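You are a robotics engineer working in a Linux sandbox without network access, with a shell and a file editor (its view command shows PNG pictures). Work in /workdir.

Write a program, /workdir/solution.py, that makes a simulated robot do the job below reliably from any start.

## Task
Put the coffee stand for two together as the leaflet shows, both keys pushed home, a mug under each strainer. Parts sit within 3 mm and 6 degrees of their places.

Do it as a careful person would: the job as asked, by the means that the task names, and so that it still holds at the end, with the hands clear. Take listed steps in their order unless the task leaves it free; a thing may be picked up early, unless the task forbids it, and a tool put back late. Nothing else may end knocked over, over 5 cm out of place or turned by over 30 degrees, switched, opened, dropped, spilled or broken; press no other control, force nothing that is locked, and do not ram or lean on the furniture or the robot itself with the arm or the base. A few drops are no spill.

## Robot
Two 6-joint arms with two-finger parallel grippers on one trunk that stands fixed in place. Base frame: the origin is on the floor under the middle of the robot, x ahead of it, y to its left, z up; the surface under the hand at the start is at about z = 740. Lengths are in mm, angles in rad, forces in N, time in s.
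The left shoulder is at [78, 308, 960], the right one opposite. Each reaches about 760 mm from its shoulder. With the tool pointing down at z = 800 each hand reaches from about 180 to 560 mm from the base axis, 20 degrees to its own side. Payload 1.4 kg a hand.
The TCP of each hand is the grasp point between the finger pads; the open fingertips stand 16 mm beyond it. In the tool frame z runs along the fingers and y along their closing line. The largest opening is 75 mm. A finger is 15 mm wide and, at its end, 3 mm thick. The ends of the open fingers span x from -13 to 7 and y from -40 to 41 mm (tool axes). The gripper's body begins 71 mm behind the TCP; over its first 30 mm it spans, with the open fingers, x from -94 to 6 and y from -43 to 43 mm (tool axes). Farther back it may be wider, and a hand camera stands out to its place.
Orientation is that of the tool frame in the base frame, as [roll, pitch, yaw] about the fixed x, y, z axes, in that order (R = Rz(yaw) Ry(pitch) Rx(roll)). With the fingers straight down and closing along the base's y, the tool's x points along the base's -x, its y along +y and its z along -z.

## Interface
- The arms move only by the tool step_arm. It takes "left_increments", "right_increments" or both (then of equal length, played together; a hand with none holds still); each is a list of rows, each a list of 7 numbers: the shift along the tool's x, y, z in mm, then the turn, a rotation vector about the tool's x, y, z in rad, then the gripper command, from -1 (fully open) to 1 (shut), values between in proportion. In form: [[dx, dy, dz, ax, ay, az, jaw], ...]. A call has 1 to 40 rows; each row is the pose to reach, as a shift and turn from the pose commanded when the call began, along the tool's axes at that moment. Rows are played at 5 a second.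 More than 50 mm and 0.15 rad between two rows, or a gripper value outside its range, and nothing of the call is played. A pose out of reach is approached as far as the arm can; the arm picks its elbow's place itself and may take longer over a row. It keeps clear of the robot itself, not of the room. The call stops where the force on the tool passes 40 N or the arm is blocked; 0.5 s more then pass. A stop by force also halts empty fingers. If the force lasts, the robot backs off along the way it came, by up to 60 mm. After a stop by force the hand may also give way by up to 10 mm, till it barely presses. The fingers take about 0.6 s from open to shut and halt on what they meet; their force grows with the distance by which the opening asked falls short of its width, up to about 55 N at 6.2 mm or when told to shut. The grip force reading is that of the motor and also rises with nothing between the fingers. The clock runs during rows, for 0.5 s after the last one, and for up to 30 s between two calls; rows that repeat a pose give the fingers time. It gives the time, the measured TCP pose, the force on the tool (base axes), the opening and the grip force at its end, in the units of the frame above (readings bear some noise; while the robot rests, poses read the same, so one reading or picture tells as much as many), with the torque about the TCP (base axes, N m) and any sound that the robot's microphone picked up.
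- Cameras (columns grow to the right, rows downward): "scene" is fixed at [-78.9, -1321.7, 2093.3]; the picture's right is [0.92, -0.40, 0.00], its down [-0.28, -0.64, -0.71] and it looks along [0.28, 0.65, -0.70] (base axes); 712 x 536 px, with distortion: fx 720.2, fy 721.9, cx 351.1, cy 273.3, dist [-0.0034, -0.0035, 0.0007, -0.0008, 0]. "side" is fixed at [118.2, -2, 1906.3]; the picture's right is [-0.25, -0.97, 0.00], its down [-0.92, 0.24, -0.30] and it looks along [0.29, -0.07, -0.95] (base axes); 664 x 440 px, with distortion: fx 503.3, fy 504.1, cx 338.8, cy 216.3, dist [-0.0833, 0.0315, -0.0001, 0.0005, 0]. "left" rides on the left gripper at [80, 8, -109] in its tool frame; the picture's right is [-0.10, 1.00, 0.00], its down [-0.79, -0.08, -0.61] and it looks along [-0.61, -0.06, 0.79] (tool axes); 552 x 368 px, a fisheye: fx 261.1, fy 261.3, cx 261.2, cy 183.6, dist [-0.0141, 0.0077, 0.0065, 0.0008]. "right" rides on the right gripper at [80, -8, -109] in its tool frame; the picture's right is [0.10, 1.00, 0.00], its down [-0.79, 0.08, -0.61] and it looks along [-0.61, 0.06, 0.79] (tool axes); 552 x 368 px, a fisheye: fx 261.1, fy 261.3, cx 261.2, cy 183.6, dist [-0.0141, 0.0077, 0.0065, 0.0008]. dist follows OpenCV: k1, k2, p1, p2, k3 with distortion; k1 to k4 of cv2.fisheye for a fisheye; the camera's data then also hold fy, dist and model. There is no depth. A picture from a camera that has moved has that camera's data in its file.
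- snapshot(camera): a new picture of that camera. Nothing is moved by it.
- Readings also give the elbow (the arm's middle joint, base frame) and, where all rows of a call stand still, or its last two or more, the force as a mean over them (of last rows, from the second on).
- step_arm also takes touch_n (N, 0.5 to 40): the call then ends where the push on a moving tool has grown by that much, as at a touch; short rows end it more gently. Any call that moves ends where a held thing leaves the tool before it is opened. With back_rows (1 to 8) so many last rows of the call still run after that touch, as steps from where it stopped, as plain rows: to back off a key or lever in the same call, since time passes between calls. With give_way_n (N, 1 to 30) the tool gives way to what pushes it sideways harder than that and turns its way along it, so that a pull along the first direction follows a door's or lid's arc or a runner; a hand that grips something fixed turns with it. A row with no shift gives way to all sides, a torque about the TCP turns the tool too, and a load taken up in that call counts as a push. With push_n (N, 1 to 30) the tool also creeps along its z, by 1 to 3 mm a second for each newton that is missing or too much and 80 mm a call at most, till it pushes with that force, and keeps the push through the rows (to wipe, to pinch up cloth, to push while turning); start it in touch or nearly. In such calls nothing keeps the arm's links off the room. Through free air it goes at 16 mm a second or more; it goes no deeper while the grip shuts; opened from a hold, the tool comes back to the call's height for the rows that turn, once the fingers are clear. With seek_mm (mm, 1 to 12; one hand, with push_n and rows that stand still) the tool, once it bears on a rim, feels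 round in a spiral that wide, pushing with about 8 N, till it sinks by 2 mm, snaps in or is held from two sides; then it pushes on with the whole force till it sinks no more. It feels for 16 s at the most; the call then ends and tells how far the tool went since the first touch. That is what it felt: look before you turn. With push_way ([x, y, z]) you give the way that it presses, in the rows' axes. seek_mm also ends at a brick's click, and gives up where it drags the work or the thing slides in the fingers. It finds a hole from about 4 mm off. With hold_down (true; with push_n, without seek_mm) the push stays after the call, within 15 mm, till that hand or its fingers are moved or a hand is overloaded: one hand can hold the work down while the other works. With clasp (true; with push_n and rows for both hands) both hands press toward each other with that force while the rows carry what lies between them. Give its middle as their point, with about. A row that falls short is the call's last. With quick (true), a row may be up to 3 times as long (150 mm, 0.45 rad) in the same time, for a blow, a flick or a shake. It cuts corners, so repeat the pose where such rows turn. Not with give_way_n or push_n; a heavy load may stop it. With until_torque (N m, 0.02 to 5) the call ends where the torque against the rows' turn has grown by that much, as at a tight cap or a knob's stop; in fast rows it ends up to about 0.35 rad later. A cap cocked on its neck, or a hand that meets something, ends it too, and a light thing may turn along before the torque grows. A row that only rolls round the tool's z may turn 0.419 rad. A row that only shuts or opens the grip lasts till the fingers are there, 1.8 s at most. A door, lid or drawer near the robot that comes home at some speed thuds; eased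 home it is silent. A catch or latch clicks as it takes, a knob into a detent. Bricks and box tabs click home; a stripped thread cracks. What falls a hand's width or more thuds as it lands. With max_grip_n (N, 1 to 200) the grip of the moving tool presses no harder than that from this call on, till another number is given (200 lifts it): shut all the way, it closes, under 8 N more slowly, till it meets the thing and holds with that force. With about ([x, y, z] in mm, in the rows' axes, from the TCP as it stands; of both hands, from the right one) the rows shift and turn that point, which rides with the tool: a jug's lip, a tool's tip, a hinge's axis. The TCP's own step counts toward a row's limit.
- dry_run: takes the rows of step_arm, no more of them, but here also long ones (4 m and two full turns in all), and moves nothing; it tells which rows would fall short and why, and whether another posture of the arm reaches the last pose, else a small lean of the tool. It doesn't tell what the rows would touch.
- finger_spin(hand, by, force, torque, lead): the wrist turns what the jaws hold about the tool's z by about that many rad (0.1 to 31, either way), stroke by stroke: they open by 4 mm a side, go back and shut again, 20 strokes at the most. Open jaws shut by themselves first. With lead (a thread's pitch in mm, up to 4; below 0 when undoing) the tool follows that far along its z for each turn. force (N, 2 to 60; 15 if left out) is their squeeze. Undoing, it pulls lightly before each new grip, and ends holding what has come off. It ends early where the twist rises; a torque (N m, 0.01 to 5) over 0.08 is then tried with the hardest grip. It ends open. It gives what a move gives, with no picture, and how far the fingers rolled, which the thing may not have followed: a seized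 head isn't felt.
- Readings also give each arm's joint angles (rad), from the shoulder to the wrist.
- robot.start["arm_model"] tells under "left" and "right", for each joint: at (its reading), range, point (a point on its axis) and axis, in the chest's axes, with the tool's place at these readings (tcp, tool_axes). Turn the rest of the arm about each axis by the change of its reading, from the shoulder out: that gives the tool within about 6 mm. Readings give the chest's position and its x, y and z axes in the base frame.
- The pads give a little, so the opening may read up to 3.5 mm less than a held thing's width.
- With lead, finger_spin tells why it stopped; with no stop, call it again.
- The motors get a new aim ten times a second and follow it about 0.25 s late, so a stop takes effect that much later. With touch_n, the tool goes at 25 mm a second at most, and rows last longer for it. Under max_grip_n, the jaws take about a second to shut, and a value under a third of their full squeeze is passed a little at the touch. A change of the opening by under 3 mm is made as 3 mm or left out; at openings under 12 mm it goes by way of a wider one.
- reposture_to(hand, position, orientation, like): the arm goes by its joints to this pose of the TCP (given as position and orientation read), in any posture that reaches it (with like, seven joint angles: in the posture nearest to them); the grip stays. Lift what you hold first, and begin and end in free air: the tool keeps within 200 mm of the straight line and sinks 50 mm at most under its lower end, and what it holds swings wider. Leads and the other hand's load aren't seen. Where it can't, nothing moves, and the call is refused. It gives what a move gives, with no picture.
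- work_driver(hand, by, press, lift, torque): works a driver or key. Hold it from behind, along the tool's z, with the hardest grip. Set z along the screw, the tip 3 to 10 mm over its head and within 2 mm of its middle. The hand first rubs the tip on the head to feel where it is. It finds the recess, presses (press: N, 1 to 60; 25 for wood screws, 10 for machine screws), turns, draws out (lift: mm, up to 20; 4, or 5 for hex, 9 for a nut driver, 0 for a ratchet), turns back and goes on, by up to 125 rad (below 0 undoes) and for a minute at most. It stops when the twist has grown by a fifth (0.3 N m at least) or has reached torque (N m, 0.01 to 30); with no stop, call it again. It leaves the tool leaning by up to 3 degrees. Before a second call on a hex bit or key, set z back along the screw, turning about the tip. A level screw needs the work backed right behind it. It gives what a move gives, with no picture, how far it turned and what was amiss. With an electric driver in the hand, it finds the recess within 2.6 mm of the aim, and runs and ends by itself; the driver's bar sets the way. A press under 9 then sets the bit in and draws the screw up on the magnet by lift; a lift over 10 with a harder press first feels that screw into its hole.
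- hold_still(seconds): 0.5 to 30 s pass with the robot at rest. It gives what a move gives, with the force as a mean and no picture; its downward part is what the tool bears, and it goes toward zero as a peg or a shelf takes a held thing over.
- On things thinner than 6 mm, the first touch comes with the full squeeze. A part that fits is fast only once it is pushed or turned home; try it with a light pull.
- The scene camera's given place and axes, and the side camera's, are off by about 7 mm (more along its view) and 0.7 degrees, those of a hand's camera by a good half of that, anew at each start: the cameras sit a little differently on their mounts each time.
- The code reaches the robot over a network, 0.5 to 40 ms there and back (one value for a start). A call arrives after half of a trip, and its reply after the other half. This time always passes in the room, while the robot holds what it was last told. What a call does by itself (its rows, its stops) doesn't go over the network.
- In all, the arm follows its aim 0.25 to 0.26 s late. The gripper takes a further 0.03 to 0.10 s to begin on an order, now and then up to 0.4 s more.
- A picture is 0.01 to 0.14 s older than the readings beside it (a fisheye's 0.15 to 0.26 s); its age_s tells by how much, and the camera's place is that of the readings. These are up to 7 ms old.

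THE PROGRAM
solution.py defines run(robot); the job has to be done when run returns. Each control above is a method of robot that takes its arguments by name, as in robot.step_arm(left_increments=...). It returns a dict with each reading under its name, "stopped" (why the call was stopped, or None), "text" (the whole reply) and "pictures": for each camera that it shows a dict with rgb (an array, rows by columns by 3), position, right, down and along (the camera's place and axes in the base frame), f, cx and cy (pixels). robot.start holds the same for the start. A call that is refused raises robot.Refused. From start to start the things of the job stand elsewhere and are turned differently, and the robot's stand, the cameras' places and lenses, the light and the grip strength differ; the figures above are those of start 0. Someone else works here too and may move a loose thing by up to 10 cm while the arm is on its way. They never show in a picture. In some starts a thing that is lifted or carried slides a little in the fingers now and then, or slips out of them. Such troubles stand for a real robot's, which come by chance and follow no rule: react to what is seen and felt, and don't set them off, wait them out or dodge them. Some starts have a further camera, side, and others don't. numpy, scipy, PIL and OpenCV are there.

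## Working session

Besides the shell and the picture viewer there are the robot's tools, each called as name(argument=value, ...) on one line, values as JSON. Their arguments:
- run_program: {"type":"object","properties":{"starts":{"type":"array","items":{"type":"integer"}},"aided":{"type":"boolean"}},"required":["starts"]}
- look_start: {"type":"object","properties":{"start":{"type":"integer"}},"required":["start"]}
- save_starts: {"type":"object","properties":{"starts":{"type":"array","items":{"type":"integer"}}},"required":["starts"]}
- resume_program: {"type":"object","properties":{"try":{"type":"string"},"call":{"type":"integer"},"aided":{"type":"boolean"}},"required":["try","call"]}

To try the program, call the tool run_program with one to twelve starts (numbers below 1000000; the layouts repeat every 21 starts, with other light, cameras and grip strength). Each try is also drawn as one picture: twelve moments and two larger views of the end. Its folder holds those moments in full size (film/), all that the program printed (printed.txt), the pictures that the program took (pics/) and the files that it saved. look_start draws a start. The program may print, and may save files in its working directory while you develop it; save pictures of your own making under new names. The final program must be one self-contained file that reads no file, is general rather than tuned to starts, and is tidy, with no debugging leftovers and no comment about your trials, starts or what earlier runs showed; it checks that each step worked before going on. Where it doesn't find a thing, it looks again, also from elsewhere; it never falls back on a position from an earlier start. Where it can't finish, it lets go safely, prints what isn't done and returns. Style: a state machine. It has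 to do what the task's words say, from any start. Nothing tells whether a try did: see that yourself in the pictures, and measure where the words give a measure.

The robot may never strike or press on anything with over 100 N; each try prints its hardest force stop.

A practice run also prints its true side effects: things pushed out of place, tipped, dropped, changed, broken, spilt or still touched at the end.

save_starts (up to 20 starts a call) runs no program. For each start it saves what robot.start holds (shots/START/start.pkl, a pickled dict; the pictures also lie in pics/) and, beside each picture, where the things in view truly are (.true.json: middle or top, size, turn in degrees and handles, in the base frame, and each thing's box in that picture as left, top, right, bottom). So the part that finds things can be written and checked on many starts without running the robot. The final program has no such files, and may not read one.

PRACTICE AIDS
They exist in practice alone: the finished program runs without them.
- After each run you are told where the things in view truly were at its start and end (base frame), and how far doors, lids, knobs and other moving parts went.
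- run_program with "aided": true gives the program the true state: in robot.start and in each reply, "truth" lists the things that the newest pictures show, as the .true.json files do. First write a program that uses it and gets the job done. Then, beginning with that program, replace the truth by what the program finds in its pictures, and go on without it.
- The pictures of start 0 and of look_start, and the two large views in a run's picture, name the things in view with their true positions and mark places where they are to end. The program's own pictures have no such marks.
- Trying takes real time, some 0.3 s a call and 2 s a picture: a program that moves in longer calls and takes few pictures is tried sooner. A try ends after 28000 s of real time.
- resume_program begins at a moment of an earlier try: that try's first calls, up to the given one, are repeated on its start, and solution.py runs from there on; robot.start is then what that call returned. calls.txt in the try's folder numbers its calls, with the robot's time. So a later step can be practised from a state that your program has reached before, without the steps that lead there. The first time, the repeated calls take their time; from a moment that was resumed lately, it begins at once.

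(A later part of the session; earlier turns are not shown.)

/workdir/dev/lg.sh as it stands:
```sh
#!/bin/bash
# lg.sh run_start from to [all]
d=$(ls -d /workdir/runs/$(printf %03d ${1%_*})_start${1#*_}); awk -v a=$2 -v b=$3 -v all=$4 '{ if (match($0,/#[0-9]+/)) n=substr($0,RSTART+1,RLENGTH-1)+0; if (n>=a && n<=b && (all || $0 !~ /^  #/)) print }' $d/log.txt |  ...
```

```bash
cd /workdir && W=220 dev/lg.sh 20_38 0 200 | head -90; cat dev/tail.py
```

```text
STATE #0 t=0 real=0 survey 
LOOK #3 side 33.2s | base:missing>loose leaflet:missing>loose board:missing>loose post:missing>loose post:missing>loose mug:missing>loose crest:missing>loose dish:missing>loose dish:missing>loose key:missing>loose key:mi
LOOK #4 scene 9.3s boa:0.71/368 lea:0.83/309 bas:0.76/301 pos:0.74/174 pos:0.73/165 str:0.83/84 str:0.81/83 mug:0.78/81 dis:0.76/62 cre:0.85/57 key:0.84/40 key:0.76/35 dis:0.57/27 | board~7
LOOK #7 left 3.0s pos:0.75/72 bas:0.71/81 lea:0.83/24 key:0.76/45 cre:0.92/34 pos:0.70/46 key:0.76/25 | 
LOOK #10 left 3.3s boa:0.78/236 bas:0.70/215 pos:0.74/159 lea:0.87/124 pos:0.75/82 key:0.77/49 cre:0.82/36 | 
LOOK #14 right 3.0s bas:0.75/383 boa:0.64/298 pos:0.66/148 pos:0.61/152 mug:0.80/125 str:0.85/87 dis:0.67/80 str:0.89/52 cre:0.68/52 key:0.74/50 key:0.76/25 | 
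LOOK #17 right 2.7s boa:0.68/314 bas:0.80/215 mug:0.79/126 lea:0.68/93 dis:0.66/28 | 
STATE #18 t=41 real=74 locate 
LOOK #21 right 7.4s mug:0.76/175 str:0.89/130 dis:0.64/113 str:0.90/98 lea:0.92/10 | 
LOOK #25 left 3.2s boa:0.75/299 lea:0.76/152 pos:0.75/122 pos:0.71/110 bas:0.74/90 cre:0.75/86 key:0.79/46 | 
LOOK #29 right 3.7s dis:0.70/115 str:0.83/107 str:0.83/102 | 
LOOK #33 left 3.8s lea:0.84/170 pos:0.75/76 boa:0.81/60 cre:0.80/48 key:0.72/42 pos:0.75/17 | 
LOOK #37 right 2.5s bas:0.70/416 boa:0.79/258 pos:0.66/176 pos:0.66/165 key:0.66/71 lea:0.77/55 key:0.73/27 cre:0.50/23 | 
LOOK #40 right 2.4s boa:0.69/520 bas:0.86/323 pos:0.59/173 pos:0.61/114 dis:0.70/101 lea:0.78/65 cre:0.61/65 key:0.78/30 | 
LOOK #43 right 3.6s mug:0.75/189 boa:0.73/149 str:0.87/130 lea:0.59/132 dis:0.69/117 str:0.78/35 bas:0.80/18 | 
LOOK #46 right 3.9s bas:0.75/278 boa:0.81/232 mug:0.77/110 lea:0.55/92 str:0.86/56 dis:0.80/39 dis:0.28/22 str:0.80/20 | 
LOOK #49 right 5.7s bas:0.73/403 boa:0.73/260 pos:0.64/201 pos:0.61/164 mug:0.81/98 cre:0.65/69 str:0.78/67 dis:0.79/60 lea:0.80/57 str:0.78/39 key:0.62/30 key:0.80/29 | 
LOOK #52 right 2.8s boa:0.69/528 lea:0.73/157 bas:0.83/63 pos:0.83/59 pos:0.72/43 cre:0.67/33 key:0.81/29 | 
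LOOK #55 right 2.3s boa:0.72/429 pos:0.67/161 lea:0.85/150 pos:0.63/143 cre:0.63/81 key:0.74/38 bas:0.71/27 | 
LOOK #58 right 2.6s boa:0.72/501 bas:0.72/245 lea:0.65/158 pos:0.60/108 pos:0.61/76 | 
LOOK #62 right 1.8s boa:0.76/234 bas:0.66/205 lea:0.81/163 mug:0.75/146 str:0.87/121 str:0.83/100 dis:0.71/38 dis:0.18/33 | 
LOOK #66 left 1.9s boa:0.75/206 pos:0.67/171 lea:0.84/149 pos:0.69/98 cre:0.72/84 key:0.79/39 | 
LOOK #70 right 2.5s bas:0.66/234 boa:0.70/155 mug:0.73/86 pos:0.59/71 str:0.74/65 pos:0.67/60 dis:0.77/52 lea:0.76/49 key:0.79/39 str:0.69/32 cre:0.63/22 | 
LOOK #73 right 1.8s str:0.87/197 lea:0.70/134 str:0.90/53 dis:0.15/36 | 
LOOK #76 right 1.7s str:0.87/189 str:0.85/133 dis:0.74/123 lea:0.50/93 dis:0.26/68 mug:0.94/54 | 
LOOK #81 left 2.8s pos:0.69/220 bas:0.63/207 pos:0.75/180 lea:0.85/130 boa:0.75/121 cre:0.72/80 key:0.74/46 key:0.73/32 | 
LOOK #87 right 2.0s pos:0.61/235 boa:0.74/215 pos:0.69/164 bas:0.73/97 key:0.78/50 | 
LOOK #90 right 1.9s boa:0.76/288 bas:0.61/224 lea:0.62/168 | 
LOOK #94 right 1.6s boa:0.75/344 bas:0.79/223 lea:0.76/136 mug:0.83/97 dis:0.73/22 | 
LOOK #97 right 2.0s bas:0.73/434 boa:0.74/310 mug:0.81/146 pos:0.71/123 str:0.87/112 pos:0.65/111 dis:0.72/96 str:0.91/68 cre:0.70/54 key:0.76/51 lea:0.74/42 key:0.79/25 | 
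LOOK #100 right 2.1s bas:0.73/370 boa:0.74/360 lea:0.79/145 dis:0.74/70 pos:0.73/54 | 
LOOK #103 right 2.2s boa:0.71/338 lea:0.76/207 mug:0.77/134 str:0.91/129 dis:0.78/121 str:0.89/90 bas:0.90/42 | 
LOOK #106 right 1.9s boa:0.73/554 bas:0.85/297 pos:0.63/157 pos:0.65/140 lea:0.66/109 cre:0.57/71 key:0.79/34 dis:0.84/25 | 
LOOK #110 left 2.2s lea:0.75/156 boa:0.76/88 pos:0.75/75 key:0.69/59 | 
LOOK #114 right 1.9s str:0.85/277 lea:0.73/143 str:0.76/35 dis:0.75/26 | 
LOOK #117 right 1.9s str:0.86/163 str:0.83/128 dis:0.77/87 | 
LOOK #122 left 3.0s pos:0.77/154 pos:0.78/117 boa:0.66/102 bas:0.60/100 lea:0.81/90 cre:0.73/80 key:0.78/41 key:0.72/17 | 
LOOK #127 right 4.8s bas:0.66/233 boa:0.68/138 mug:0.73/109 pos:0.39/94 lea:0.79/87 pos:0.73/83 dis:0.72/57 key:0.69/40 cre:0.47/39 key:0.73/19 | 
LOOK #130 right 2.2s bas:0.75/469 boa:0.75/393 pos:0.66/141 mug:0.78/141 str:0.83/97 str:0.82/93 dis:0.71/84 lea:0.80/80 pos:0.66/74 key:0.79/30 dis:0.39/22 | 
LOOK #133 right 2.9s boa:0.69/558 bas:0.88/289 lea:0.79/112 pos:0.71/90 pos:0.71/50 key:0.79/48 key:0.77/22 | 
LOOK #137 right 2.3s boa:0.70/437 bas:0.87/177 mug:0.78/133 lea:0.82/109 dis:0.75/92 str:0.85/43 str:0.73/16 | 
LOOK #141 left 2.7s bas:0.63/203 pos:0.72/89 boa:0.72/94 pos:0.79/58 key:0.76/44 cre:0.83/28 key:0.89/19 | 
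LOOK #145 right 2.8s boa:0.72/566 bas:0.80/225 lea:0.71/151 mug:0.81/98 pos:0.70/73 dis:0.79/69 str:0.84/70 str:0.72/68 dis:0.86/16 | 
LOOK #148 right 2.3s bas:0.65/381 boa:0.79/203 pos:0.68/131 pos:0.66/91 lea:0.51/87 key:0.74/54 dis:0.82/50 cre:0.58/24 | 
LOOK #151 right 2.0s dis:0.72/127 str:0.78/106 str:0.81/55 | 
LOOK #155 right 1.6s boa:0.73/222 lea:0.71/144 cre:0.65/62 key:0.74/52 pos:0.69/34 pos:0.82/15 | 
LOOK #158 right 3.9s boa:0.72/437 bas:0.82/257 pos:0.64/149 lea:0.82/115 pos:0.70/102 key:0.81/50 cre:0.56/35 key:0.76/29 | 
LOOK #162 right 2.0s mug:0.78/166 dis:0.72/136 lea:0.54/108 str:0.89/85 str:0.94/58 | 
STATE #162 t=289 real=335 give_up 
END real=337


# ===== development tail (not part of the final program) =====
import os, pickle, sys, time, traceback
os.environ.setdefault("OMP_NUM_THREADS", "1")
np.set_printoptions(precision=1, suppress=True, linewidth=170)
_G = globals()
_SH = {id(v): k for k, v in _G.items() if isinstance(v, Shape)}
_SH.update({id(f): ("F", i) for i, f in enumerate(FINGERS)})

class _P(pickle.Pickler):
    def persistent_id(self, o):
        if isinstance(o, type) and _G.get(o.__name__) is o and o.__module__ == Shape.__module__: return ("cls", o.__name__)
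        if isinstance(o, Shape): return ("shape", _SH[id(o)])
        if isinstance(o, Kind): return ("kind", o.name)
        if isinstance(o, Spy): return ("robot",)
class _U(pickle.Unpickler):
    robot = None
    def persistent_load(self, p):
        if p[0] == "cls": return _G[p[1]]
        if p[0] == "shape": return _G[p[1]] if isinstance(p[1], str) else FINGERS[p[1][1]]
        if p[0] == "kind": return KINDS[p[1]]
        return self.robot
def load_state(f, robot=None):
    u = _U(open(f, "rb")); u.robot = robot; return u.load()

_LOG = None
def log(*a):
    global _LOG
    _LOG = _LOG or open("log.txt", "a"); print(*a, file=_LOG, flush=True)

class Spy:
    def __init__(s, robot, n=0):
        s.r, s.n, s.start, s.Refused, s.clock, s.truth, s.calls = robot, n, robot.start, robot.Refused, 0, {}, open("calls.pkl", "ab")
    def __getattr__(s, name):
        def f(**k):
            r = getattr(s.r, name)(**k); s.n += 1; s.last = r; s.clock = r.get("clock", s.clock)
            if name == "step_arm":
                h = "left" if "left_increments" in k else "right"; rows = np.array(k[h + "_increments"])
                odd = r["stopped"] or "as far as" in r["text"] or "sound" in r["text"] or "hear" in r["text"] or len(k) > 1
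                log(f"  #{s.n} {s.clock:.1f} {h[0]} n{len(rows)} d{rows[-1,:3]} p{np.array(r[h+'_position'])} F{np.array(r[h+'_contact_force'])} g{r[h+'_finger_gap']} {r[h+'_gripper_force']}", {a: b for a, b in k.items() if "incr" not in a} or "", ("\n!! " + str(r["stopped"]) + " | " + " ".join(l for l in r["text"].splitlines() if not l.startswith(("left_", "right_", "chest", "clock")))) if odd else "")
            pickle.dump((s.n, name, k, {a: b for a, b in r.items() if a != "pictures"}), s.calls); s.calls.flush()
            return r
        return f

_NAMES = {'stand base': 'base', 'top board': 'board', 'wooden key': 'key', 'painted crest': 'crest', 'drip dish': 'dish', 'blue enamel mug': 'mug', 'strainer cone': 'strainer', 'stand post': 'post'}
def draw(world, view, sc=2):
    im = cv2.resize(np.ascontiguousarray((255 * (view.rgb / 230).clip(0, 1) ** .7).astype('uint8')[..., ::-1]), None, fx=sc, fy=sc, interpolation=cv2.INTER_CUBIC)
    bl = world.blockers(view.frame); C = inverse(view.frame.pose)
    for t in [t for t in world.present() if t.shape.clear] + [t for t in view.fits if t.name == "finger"]:
        e = visible_edges(view, t.shape, C @ t.pose, bl(t), 3); u = view.pixels(carry(C @ t.pose, e.points)); f = view.fits.get(t)
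        col = (255, 255, 0) if f is None else (0, 255, 0) if f.quality > GOOD_FIT else (255, 0, 255)
        for a in u: cv2.circle(im, tuple(np.round(((a + .5) * sc - .5) * 16).astype(int)), 7, col, -1, cv2.LINE_AA, 4)
        if f and len(u): cv2.putText(im, f'{f.quality:.2f}', tuple((u.mean(0) * sc).astype(int)), 0, .45, (0, 255, 255), 1)
    return im
def degs(t): return np.r_[t[:3], np.degrees(t[3:])]

_look, _enter, _plan = Assembly.look, Assembly.enter, Assembly.plan
def _dlook(self, camera, *a, **k):
    w = self.world; before = {t: (t.status, t.pose) for t in w.things}; b0 = self.base.pose; t0 = time.time()
    os.makedirs("ck", exist_ok=True); os.makedirs("ov", exist_ok=True)
    if DUMP: _P(open(f"ck/look{self.robot.n + 1 + (camera in HANDS and not w.still):04d}.pkl", "wb")).dump((self, camera))
    view = _look(self, camera, *a, **k)
    if DUMP: pickle.dump(self.robot.last["pictures"][camera], open(f"ck/pic{self.robot.n:04d}.pkl", "wb"))
    txt = " ".join(f"{t.name[:3]}:{f.quality:.2f}/{f.points}" for t, f in view.fits.items())
    chg = " ".join(f"{t.name}:{before[t][0]}>{t.status}" if before[t][0] != t.status else f"{t.name}~{apart(inverse(b0) @ before[t][1], inverse(self.base.pose) @ t.pose)[0]:.0f}" for t in w.things if before[t][0] != t.status or t.status != "missing" and apart(inverse(b0) @ before[t][1], inverse(self.base.pose) @ t.pose)[0] > 4)
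    log(f"LOOK #{self.robot.n} {camera} {time.time() - t0:.1f}s", txt, "|", chg)
    p = self.part
    if p is not None and p.status != "missing":
        rel = inverse(self.base.pose) @ p.pose; rows = adjoint(inverse(p.pose)) @ (p.frame.jacobian() - self.base.frame.jacobian())
        line = f"     {p.name} {p.status} in base {degs(to_twist(rel))} sd {np.array2string(degs(np.sqrt(np.diag(w.belief.about(rows)))), precision=2)}"
        if p.status == "held": line += f" off grasp {degs(to_twist(inverse(w.holder(p).grasp.tools) @ inverse(p.frame.local)))}"
        log(line)
    tr = self.robot.last.get("truth"); tr = tr if isinstance(tr, list) else (tr or {}).get("things", [])
    for t in tr:
        if _NAMES.get(t["name"]) == "base": self.robot.truth["base"] = t
    if p is not None and p.status != "missing" and "base" in self.robot.truth:
        b = self.robot.truth["base"]; B = pose([*b["centre"][:2], 740]) @ turn(Z, b["yaw"])
        if B[:3, 1] @ self.base.pose[:3, 1] < 0: B = B @ turn(Z, 180)
        mine = carry(inverse(self.base.pose) @ p.pose, [p.shape.middle])[0]
        c = [(carry(inverse(B), [t["centre"]])[0], t) for t in tr if _NAMES.get(t["name"]) == p.name]
        if c:
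            at, t = min(c, key=lambda e: length(e[0] - mine))
            log(f"     TRUTH {at} yaw {(t['yaw'] - b['yaw'] + 180) % 360 - 180} tilt {t['tilt']} est-truth {mine - at} base {b['centre'][:2]} {b['yaw']}")
    cv2.imwrite(f"ov/{self.robot.n:04d}.jpg", draw(w, view), [1, 88])
    return view
def _denter(self, state):
    os.makedirs("ck", exist_ok=True)
    _P(open(f"ck/{self.robot.n:04d}_{state.__name__}.pkl", "wb")).dump((self, state.__name__))
    log(f"STATE #{self.robot.n} t={self.robot.clock:.0f} real={time.time() - _T0:.0f} {state.__name__} {self.part.name if self.part else ''}")
    if STOP_AT and STOP_AT(self, state.__name__): return None
    try: return _enter(self, state)
    except Trouble as e: log("TROUBLE", e); raise
def _dplan(self, part, *a, **k):
    t0 = time.time(); m = _plan(self, part, *a, **k)
    log(f"PLAN {part.name} {time.time() - t0:.1f}s", m and f"{m.hand} w{m.grasp.widths:.0f} tcp{m.grasp.tools[:3, 3]} z{np.array2string(m.grasp.tools[:3, 2], precision=2)} > {m.ending} {m.goal[:3, 3]} cost {m.cost:.1f}")
    return m
Assembly.look, Assembly.enter, Assembly.plan = _dlook, _denter, _dplan
RESUME, STOP_AT, DUMP, EXPERIMENT, _T0 = None, None, True, None, time.time()

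def run(robot):
    try:
        if RESUME:
            spy = Spy(robot, int(os.path.basename(RESUME)[:4])); machine, state = load_state(RESUME, spy)
            for a in machine.arms.values(): a.__dict__.setdefault("goal", None)
            if "left_position" in robot.start: machine.world.read(robot.start)
            if EXPERIMENT: return EXPERIMENT(machine)
            machine.run(getattr(machine, state))
        else: Assembly(Spy(robot)).run()
    except Exception:
        log(traceback.format_exc()); print(traceback.format_exc()[-100:])
    log(f"END real={time.time() - _T0:.0f}")
START = int(os.getcwd().split("start")[-1]) if "start" in os.getcwd() else -1
def skip(*names):
    global STEPS
    STEPS = tuple(s for s in STEPS if s[0] not in names) + tuple(s for s in STEPS if s[0] in names)
def limit(seconds, troubles=6):
    global STOP_AT
    Assembly.PATIENCE = troubles
    STOP_AT = lambda m, s: time.time() - _T0 > seconds
def drops(*names):
    todo, _play = list(names), Arm.play
    def play(arm, aims):
        p = arm.limb.held
        if p and p.name in todo and len(aims) >= 7 and sys._getframe(2).f_code.co_name in ("bring", "hand_over"):
            todo.remove(p.name); k = int(RANDOM.integers(3, max(4, len(aims) // 2 + 1))); log("DROP", p.name, "at row", k, "of", len(aims), (aims[k] @ p.frame.local)[:3, 3])
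            gaps = np.zeros(len(aims) + 3); gaps[k:k + 3] = min(75, arm.limb.gap + 12)
            arm.send(np.concatenate([aims, aims[-1:], aims[-1:], aims[-1:]]), gaps); return arm.rest()
        return _play(arm, aims)
    Arm.play = play
```

```bash
cd /workdir && cat src/e_world.py
```

```text
# ---------------------------------------------------------------------------------------------------- world

class Thing:
    """A part of the stand or a fixture. Its status: missing, fixed, loose, held or fitted."""

    def __init__(self, name, shape, belief):
        self.name, self.shape, self.kind, self.status = name, shape, KINDS.get(name), "missing"
        self.frame, self.confirmed, self.dropped, self.looks = Frame(belief, pose(), np.zeros(6)), False, False, 0
        self.evidence = 0  # how well pictures have borne out which way it is turned
        self.hints, self.decoys = [], []  # poses near which it may well be when it is missing, and where it wasn't

    def put(self, status, local, sigmas, parent=None):
        self.status = status
        self.frame.put(local, sigmas, parent, self.shape.middle)

    @property
    def pose(self):
        return self.frame.pose

    @property
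    def points(self):
        return carry(self.pose, self.shape.skin[:, :3])

    @property
    def rests(self):
        return SAME if not self.kind else self.kind.landings if self.dropped else self.kind.rests

    @property
    def lookalikes(self):
        return loft(*[self.kind.lookalikes @ upset for upset in (pose(), *self.kind.upsets * self.dropped)])

    def lose(self, *hints):
        if self.status == "loose":
            self.decoys.append(self.pose)
        self.hints, self.status = list(hints), "missing"


class Limb:
    """What is known of one arm: its linkage, its camera, its fingers and what they hold."""

    def __init__(self, belief, hand, reply):
        self.hand, self.held, self.grasp = hand, None, None
        self.linkage = Linkage(belief, hand, np.zeros(6))
        self.fingers = [Thing("finger", shape, belief) for shape in FINGERS]
        self.read(reply)
        mount = inverse(self.reading) @ camera_pose(reply["pictures"][hand])
        self.camera = Frame(belief, mount, spread((3.5, 2.5, 4.5), 0.4), self.linkage)

    def read(self, reply):
        axes = Rotation.from_euler("xyz", reply[self.hand + "_orientation"]).as_matrix()
        self.reading = pose(reply[self.hand + "_position"], axes)
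        self.gap = reply[self.hand + "_finger_gap"]
        self.force = np.array(reply[self.hand + "_contact_force"])
        self.linkage.moved_to(backward(self.hand, self.reading)[0])
        for side, finger in zip(SIDES, self.fingers):
            finger.put("fixed", shift(y=side * self.gap / 2), spread(0.15, 0.1), self.linkage)

    @property
    def pose(self):
        return self.linkage.pose

    def unload(self):
        self.held, self.linkage.load = None, (0.0, np.zeros(3))

    def hand_and_load(self):
        load = [place_balls(self.held.frame.local, self.held.shape.skin)] if self.held else []
        return loft(hand_balls(self.hand, self.gap), *load)

    def balls(self, tool=None, margin=0):
        """The arm as balls, where it is or with its tool at a pose, and with a margin round all but the fingers."""
        angles = self.linkage.true_angles if tool is None else self.linkage.reach(tool)[0]
        balls = place_balls(self.linkage.stance, arm_balls(self.hand, angles, hand_balls(self.hand, self.gap)))
        balls[len(FINGER_BALLS):, 3] += margin
        return balls


@dataclass
class Sighting:
    merit: float
    pose: np.ndarray
    sigmas: np.ndarray
    fit: Fit


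GOOD_FIT = 0.45
WITHIN_REACH = np.any([length(PLAN - waist[:2]) < 840 for waist in WAIST.values()], 0)
FIT_FLOOR = np.diag(spread(0.2, 0.15) ** 2)


class World:
    """The things and the arms as they are believed to be, and how pictures correct that."""

    def __init__(self, reply):
        self.belief = Belief()
        self.limbs = {hand: Limb(self.belief, hand, reply) for hand in HANDS}
        self.cameras = {hand: limb.camera for hand, limb in self.limbs.items()}
        for name, picture in reply["pictures"].items():
            if name not in HANDS:
                self.cameras[name] = Frame(self.belief, camera_pose(picture), spread((4, 4, 7), 0.5))
        self.table, self.used = np.zeros((2, *PLAN.shape[:2]), np.uint8)  # its top, and where the things came
        self.things, self.still = [], False

    def read(self, reply):
        self.still = False
        for limb in self.limbs.values():
            limb.read(reply)

    def add(self, name, shape):
        self.things.append(Thing(name, shape, self.belief))
        return self.things[-1]

    def present(self):
        return [thing for thing in self.things if thing.status != "missing"]

    def named(self, name):
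        return [thing for thing in self.things if thing.name == name]

    def missing(self):
        return [thing for thing in self.things if thing.status == "missing" and thing.shape is not LEAFLET]

    def doubtful(self):
        return [thing for thing in self.things if thing.status == "loose" and not thing.confirmed
                and thing.shape is not LEAFLET]

    def holder(self, part):
        return next((limb for limb in self.limbs.values() if limb.held is part), None)

    def add_fixtures(self):
        """Turns the base's frame to the back, and adds the rests that the board, crest and strainers came on."""
        (base,), (leaflet,), (crest,), strainers = map(self.named, ("base", "leaflet", "crest", "strainer"))
        if (base.pose[:3, 3] - [60, 0, 0]) @ base.pose[:3, Y] < 0:
            base.frame.rename(turn(Z, 180))
        if leaflet.status == "missing":
            leaflet.put("fixed", base.pose @ shift(y=270), spread((50, 25, 0), (0, 0, 8)))
        base.status = leaflet.status = "fixed"
        fill(self.used, loft(*[thing.points for thing in self.present()]), 1)
        self.add("battens", BATTENS).put("fixed", pose(), np.zeros(6), base.frame)
        first, second = (part.pose[:3, 3] for part in strainers)
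        rack = pose((first + second) / 2 - [0, 0, 27], rotation(Z, np.arctan2(*(second - first)[1::-1])))
        for name, shape, placed, parts in (("rack", RACK, rack, strainers), ("holder", HOLDER, crest.pose @ shift(z=-4), [crest])):
            fixture = self.add(name, shape)
            fixture.put("fixed", placed, spread((4, 4, 0.5), (0.2, 0.2, 1.5)))
            for part in parts:
                part.put("loose", inverse(placed) @ part.pose, spread((1.5, 1.5, 0.5), (1, 1, 3)), fixture.frame)

    def likely_spot(self, visited):
        """Where to look next for the missing things. The strainers come side by side."""
        for found, other in itertools.permutations(self.named("strainer")):
            if found.status == "loose" and other.status == "missing" and not self.named("rack"):
                other.hints = list(found.pose @ shift(ENDS * 95))
        hints = [carry(hint, [thing.shape.middle])[0] for thing in self.missing() for hint in thing.hints]
        fresh = [spot for spot in hints if (cdist([spot], visited) < 30).sum() < 1 + (spot[Z] > TABLE + 60)]
        middle = np.mean(hints[:1] or [thing.pose[:3, 3] for thing in self.present()] or [(400, 0, 0)], 0)
        table = PLAN[cv2.erode(self.table | (length(PLAN - (450, 0)) < 200), np.ones((20, 20))) > 0]
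        table = np.c_[table, np.full(len(table), TABLE + 20)]
        promise = np.minimum(cdist(table, visited).min(1), 200) - 0.25 * length((table - middle)[:, :2])
        return fresh[0] if fresh else table[promise.argmax()]

    def hold(self, limb, part, grasp):
        """Notes that a hand has shut on a part, which lines that up with the pads."""
        if self.holder(part):
            self.holder(part).unload()
        astray = to_twist(inverse(limb.pose) @ part.pose @ grasp.tools)
        local = from_twist(astray * [1, 0, 1, 0, 1, 0]) @ inverse(grasp.tools)
        limb.held, limb.grasp, limb.linkage.load = part, grasp, (part.kind.mass, carry(local, [part.shape.middle])[0])
        part.put("held", local, spread(0.5, 0.8 if part.kind.snug else 1.5), limb.linkage)

    def loosen(self, part, share=1.0):
        """Allows for a part's having slid or turned between the pads, which leave flat faces little room to tilt."""
        tilt = 0.6 if part.kind.snug else 2
        part.frame.shake(share * spread((3, 0.7, 3), (tilt, 5, tilt)), inverse(part.frame.local)[:3, 3])

    def in_plain_sight(self, view, thing):
        """Whether most of a thing's outline should show in a view."""
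        relative = inverse(view.frame.pose) @ thing.pose
        outline = thing.shape.edges[facing(thing.shape.edges, relative)[0]]
        shown = visible_edges(view, thing.shape, relative, self.blockers(view.frame)(thing), 0.05)
        return facing(shown, relative)[0].sum() > 0.5 * len(outline)

    def judge(self, view, thing, fit):
        """Confirms a loose thing that fits from near by. One that doesn't fit is doubted, and then given up."""
        close = view.fisheye and apart(thing.pose, view.frame.pose)[0] < 330 + thing.shape.radius
        if fit.quality < GOOD_FIT:
            if (close or not view.fisheye) and thing.kind and self.in_plain_sight(view, thing):
                if close or not thing.confirmed:
                    thing.lose(thing.pose)
                thing.confirmed, thing.looks = False, 0
        elif close and not thing.confirmed and fit.points > 20:
            worth = merit(view, thing.shape, thing.pose, fit, self.blockers(view.frame)(thing), 1)
            rival = self.spot(view, thing) if thing.dropped else None
            if rival and rival.merit > worth + 0.04:
                self.adopt(view, thing, rival)
            elif worth < (0.25 if fit.quality < 0.66 else 0.06) and thing.shape is not LEAFLET:
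                thing.lose()
            else:
                if thing.kind:
                    self.turn_right(view, thing)
                thing.confirmed = not thing.kind or thing.evidence > 10

    def lift(self, part):
        """How far a part has to rise to be clear of what it rests on or in."""
        raised = part.status == "loose" and part.name == "board" and part.pose[Z, 3] > TABLE + 100
        return 55 if raised else {"strainer": 84, "crest": 30}.get(part.name, 24)

    def stops(self, part):
        """Where a part can be put down for a while: a strainer or the crest in its rest, others on the table."""
        others = [thing for thing in self.present() if thing is not part and thing.status != "held"]
        if part.name == "strainer":
            stops = flat(self.named("rack")[0].pose @ shift(ENDS * 47.5, 0, 27)[:, None] @ ALL_ROUND)
            scene = Scene([thing for thing in others if thing.name != "rack"])
            return stops[scene.clearance(place_balls(stops, part.shape.skin)).min(1) > 4]
        if part.name == "crest":
            return self.named("holder")[0].pose @ shift(z=4) @ BOTH_WAYS
        free = self.table & cv2.dilate(self.used, np.ones((35, 35)))
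        for corners in [carry(thing.pose, thing.shape.corners) for thing in others] + TRUNK.solids:
            fill(free, corners, 0)
        room = cv2.distanceTransform(free, cv2.DIST_L2, 5) * CELL
        rest = part.kind.rests[0]
        rest = shift(*-carry(rest, [part.shape.middle])[0, :2]) @ rest
        near = np.min([length(PLAN - waist[:2]) for waist in WAIST.values()], 0) < 540
        spots = RANDOM.permutation(PLAN[(room > 40) & near])[:8000]
        stops = shift(*spots.T, TABLE) @ turn(Z, RANDOM.uniform(0, 360, len(spots))) @ rest
        rows, columns = cells(carry(stops, part.shape.skin[::3, :3])).T
        return stops[room[rows, columns].min(0) > 28][:260]

    def blockers(self, camera):
        """Everything that can hide something from a camera frame, as a function of the thing that is looked at."""
        solids, balls = self.present(), []
        extra = []
        for limb in self.limbs.values():
            if camera is limb.camera:
                solids += limb.fingers
                extra.append((PALM, limb.pose))
                balls.append(limb.balls()[-14:-3])
            else:
                balls.append(limb.balls() + [0, 0, 0, 3])
        placed = {thing: (thing.shape, thing.pose) for thing in solids}
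        return lambda target: Blockers([item for thing, item in placed.items() if thing is not target] + extra,
                                       loft(*balls))

    def relative(self, view, thing):
        """A thing's pose in the camera's frame, and how a twist of it there depends on the belief."""
        placed = thing.pose
        rows = adjoint(inverse(placed)) @ (thing.frame.jacobian() - view.frame.jacobian())
        return inverse(view.frame.pose) @ placed, rows

    def observe(self, view, things):
        """Fits these things to a picture and learns from it. Gives the fits of those that should show."""
        before = self.belief.mean.copy(), self.belief.covariance.copy()
        for _ in range(3):
            blockers, camera = self.blockers(view.frame), inverse(view.frame.pose)
            shown = {thing: visible_edges(view, thing.shape, camera @ thing.pose, blockers(thing), 3)
                     for thing in things}
            shown = {thing: edges for thing, edges in sorted(shown.items(), key=lambda item: -len(item[1]))
                     if len(edges) >= 12}
            resting = {thing: edges for thing, edges in shown.items() if thing.status != "held"}
            guessed = self.align(view, resting)
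            blockers = self.blockers(view.frame)
            fits = {thing: self.measure(view, thing, blockers(thing)) for thing in shown}
            agreeing = sum(fits[thing].points for thing in resting if fits[thing].quality > GOOD_FIT)
            if not guessed or agreeing > 0.5 * sum(map(len, resting.values())):
                return fits
            self.belief.mean, self.belief.covariance = (values.copy() for values in before)
        blockers = self.blockers(view.frame)
        return {thing: self.measure(view, thing, blockers(thing)) for thing in shown if thing not in resting}

    def align(self, view, shown):
        """Where the camera's pose is still rough, matches all things at once. Tells whether it did."""
        if not shown:
            return False
        anchor = min(shown, key=lambda thing: np.trace(self.belief.about(self.relative(view, thing)[1])[:3, :3]))
        relative, rows = self.relative(view, anchor)
        edges = Edges.joined([edges.moved(inverse(anchor.pose) @ thing.pose) for thing, edges in shown.items()])
        rates, covariance = pixel_rates(view, edges.points, relative).reshape(-1, 6), self.belief.about(rows)
        normal = rates.T @ rates / len(edges)
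        if np.trace(normal @ covariance) < 4 ** 2:
            return False
        self.belief.learn(rows, normal, normal @ search(view, edges, relative, covariance), FIT_FLOOR)
        return True

    def measure(self, view, thing, blockers):
        relative, rows = self.relative(view, thing)
        covariance = self.belief.about(rows) + FIT_FLOOR
        edges = visible_edges(view, thing.shape, relative, blockers, 3)
        fit = fit_edges(view, thing.shape, relative, covariance, blockers, search(view, edges, relative, covariance))
        if fit.quality > GOOD_FIT and len(edges) > 3:
            self.belief.learn(rows, fit.information, fit.pull, roughness(edges.points, inverse(relative)[:3, 3]))
        return fit

    def map_table(self, view):
        """Adds what the view shows of the table's top, within the arms' reach, to the plan of it."""
        wood = (view.from_above(view.likeness["table"], TABLE) > 0.45) & WITHIN_REACH
        wood = cv2.morphologyEx(np.uint8(wood), cv2.MORPH_OPEN, np.ones((9, 9))) | self.table
        if wood.any():
            self.table = cv2.fillConvexPoly(wood, cv2.convexHull(cv2.findNonZero(wood)), 1)

    def unexplained(self, view, sought):
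        """The pixels that no known thing accounts for. What was dropped may also lie on the base."""
        mask = np.ones(view.rgb.shape[:2], np.uint8)
        known = [thing for thing in self.present() if thing is not sought and not (sought.dropped and thing.shape is BASE)]
        solids = [carry(thing.pose, corners) for thing in known for corners in thing.shape.solids[:thing.shape.clear]]
        for limb in self.limbs.values():
            if view.frame is limb.camera:
                solids += [carry(finger.pose, corners) for finger in limb.fingers for corners in finger.shape.solids]
            else:
                solids += [row[:3] + (row[3] + 10) * np.r_[np.eye(3), -np.eye(3)] for row in limb.balls()]
        for corners in solids + TRUNK.solids * (not view.fisheye):
            pixels = view.pixels(carry(inverse(view.frame.pose), corners))
            if view.shows(pixels).any():
                cv2.fillConvexPoly(mask, cv2.convexHull(pixels.round().astype(np.int32)), 0)
        return mask

    def spot(self, view, thing):
        """The best sighting in a picture of a thing that is taken for missing, or None if it has too little merit."""
        shape, blockers, mask = thing.shape, self.blockers(view.frame)(thing), self.unexplained(view, thing)
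        likeness, sightings = view.likeness[shape.colour] * mask, []
        poses = resting(shape, thing.rests, view, likeness, self.table)
        scores = showing(view, shape, poses, likeness, 5)
        play = spread((5, 5, 5), (1, 1, 6)) if thing.name == "board" else spread((5, 5, 0.4), (0.2, 0.2, 6))
        guesses = [(placed, play, 1) for placed in distinct(shape, poses, scores, 8, 100)]
        if thing.dropped and view.fisheye and guesses:
            seeds = distinct(shape, poses, scores, 24, 40)
            guesses += [(placed, spread(4, 6), 0.9) for placed in leaning(shape, seeds, view, likeness)]
        decoys = [decoy for other in self.named(thing.name) for decoy in other.decoys if not view.fisheye]
        for placed, play, share in guesses:
            placed, fit = settle(view, shape, placed, play, blockers)
            averted = shape is LEAFLET and placed[:2, Y] @ placed[:2, 3] < 0
            if fit.quality > GOOD_FIT and not averted and all(apart(decoy, placed)[0] > 25 for decoy in decoys):
                share *= max(0.8 * thing.dropped, grounding(view, shape, placed, blockers))
                sigmas = play * [12, 12, 1, 1, 1, 1] + thing.dropped * spread((0, 0, 3), (3, 3, 0))
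                sightings.append(Sighting(share * merit(view, shape, placed, fit, blockers, mask), placed, sigmas, fit))
        for hint in thing.hints if view.fisheye else ():
            placed, fit = settle(view, shape, hint, spread((7, 7, 3), (4, 4, 8)), blockers)
            if fit.quality > GOOD_FIT and fit.points > 30 and not self.taken(thing, placed):
                worth = 0.8 * merit(view, shape, placed, fit, blockers, 1)
                sightings.append(Sighting(worth, placed, spread((9, 9, 3), 4), fit))
        best = max(sightings, key=lambda sighting: sighting.merit, default=None)
        return best if best and best.merit > 0.42 else None

    def adopt(self, view, thing, sighting):
        """Takes a thing to lie as it was sighted, until further looks confirm that or not."""
        thing.put("loose", sighting.pose, sighting.sigmas)
        self.belief.learn(self.relative(view, thing)[1], sighting.fit.information, np.zeros(6), FIT_FLOOR)
        thing.confirmed, thing.looks, thing.evidence = False, 0, 0

    def taken(self, thing, placed):
        """Whether another thing of the same kind is known to be at a pose."""
        return any(other.name == thing.name and other is not thing and apart(other.pose, placed)[0] < 15
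                   for other in self.present())

    def turn_right(self, view, thing, trust=0):
        """Turns a thing to that one of its lookalike poses which the pictures bear out best."""
        blockers, turns = self.blockers(view.frame)(thing), thing.lookalikes
        support, edge_map = np.zeros(len(turns)), view.edge_map(3) - view.clutter
        for index, placed in enumerate(inverse(view.frame.pose) @ thing.pose @ turns):
            edges = visible_edges(view, thing.shape, placed, blockers, 0.3)
            pixels, normals, steps = view.project(edges, placed)
            support[index] = steps @ view.pick(edge_map, view.direction(normals), pixels)
        trust += thing.evidence if thing.status == "held" else min(thing.evidence, 25)
        best = support.argmax() if support.max() > support[0] + trust else 0
        if apart(turns[best], pose())[1] > 7:
            frame, thing.evidence = thing.frame, 0
            thing.put(thing.status, frame.local @ turns[best], spread((3, 3, 1), (0.5, 0.5, 4)), frame.parent)
            self.measure(view, thing, blockers)
        thing.evidence += max(0, support[best] - support[apart(turns[best], turns)[1] > 20].max(initial=-np.inf))


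def roughness(points, eye):
    """The covariance that a fit of these edge points has at best. A small thing's distance and turn show poorly."""
    middle, scatter = points.mean(0), np.cov(points.T) + np.eye(3)
    depth = 0.4 * (middle - eye) / np.sqrt(np.trace(scatter))
    floor, change = FIT_FLOOR.copy(), adjoint(pose(middle))
    floor[:3, :3] += np.outer(depth, depth)
    floor[3:, 3:] += 0.3 ** 2 * np.linalg.inv(np.trace(scatter) * np.eye(3) - scatter)
    return change @ floor @ change.T


def settle(view, shape, placed, sigmas, blockers):
    """Fits a shape near a pose, without learning from it."""
    relative, covariance = inverse(view.frame.pose) @ placed, pivoted(placed, shape.middle, sigmas)
    start = search(view, visible_edges(view, shape, relative, blockers, 3), relative, covariance)
    fit = fit_edges(view, shape, relative, covariance, blockers, start)
    return placed @ from_twist(fit.twist), fit


def merit(view, shape, placed, fit, blockers, unexplained):
    """How strongly a view bears out a fitted shape, by its edges and its colour."""
    camera, points = view.frame.pose, carry(placed, shape.body)
    pixels = view.pixels(carry(inverse(camera), points))
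    seen = view.shows(pixels) & ~blockers.hide(camera[:3, 3], points)
    if not seen.any():
        return 0
    colour = view.pick((view.likeness[shape.colour] * unexplained)[None], 0, pixels[seen]).mean()
    return np.sqrt(seen.mean()) * fit.quality * min(1, colour / 0.6)


def grounding(view, shape, placed, blockers):
    """How much of the table's colour shows round a shape's outline."""
    relative = inverse(view.frame.pose) @ placed
    edges = visible_edges(view, shape, relative, blockers, 3)
    outline, normals, _ = view.project(edges[facing(edges, relative)[0]], relative)
    ground = view.likeness["table"] + view.likeness["teak"] * (shape is STRAINER)
    return min(1, 0.2 + view.pick(ground[None], 0, outline + 5 * normals).mean() / 0.35) if len(outline) else 0
```

View /workdir/runs/020_start38/film.png

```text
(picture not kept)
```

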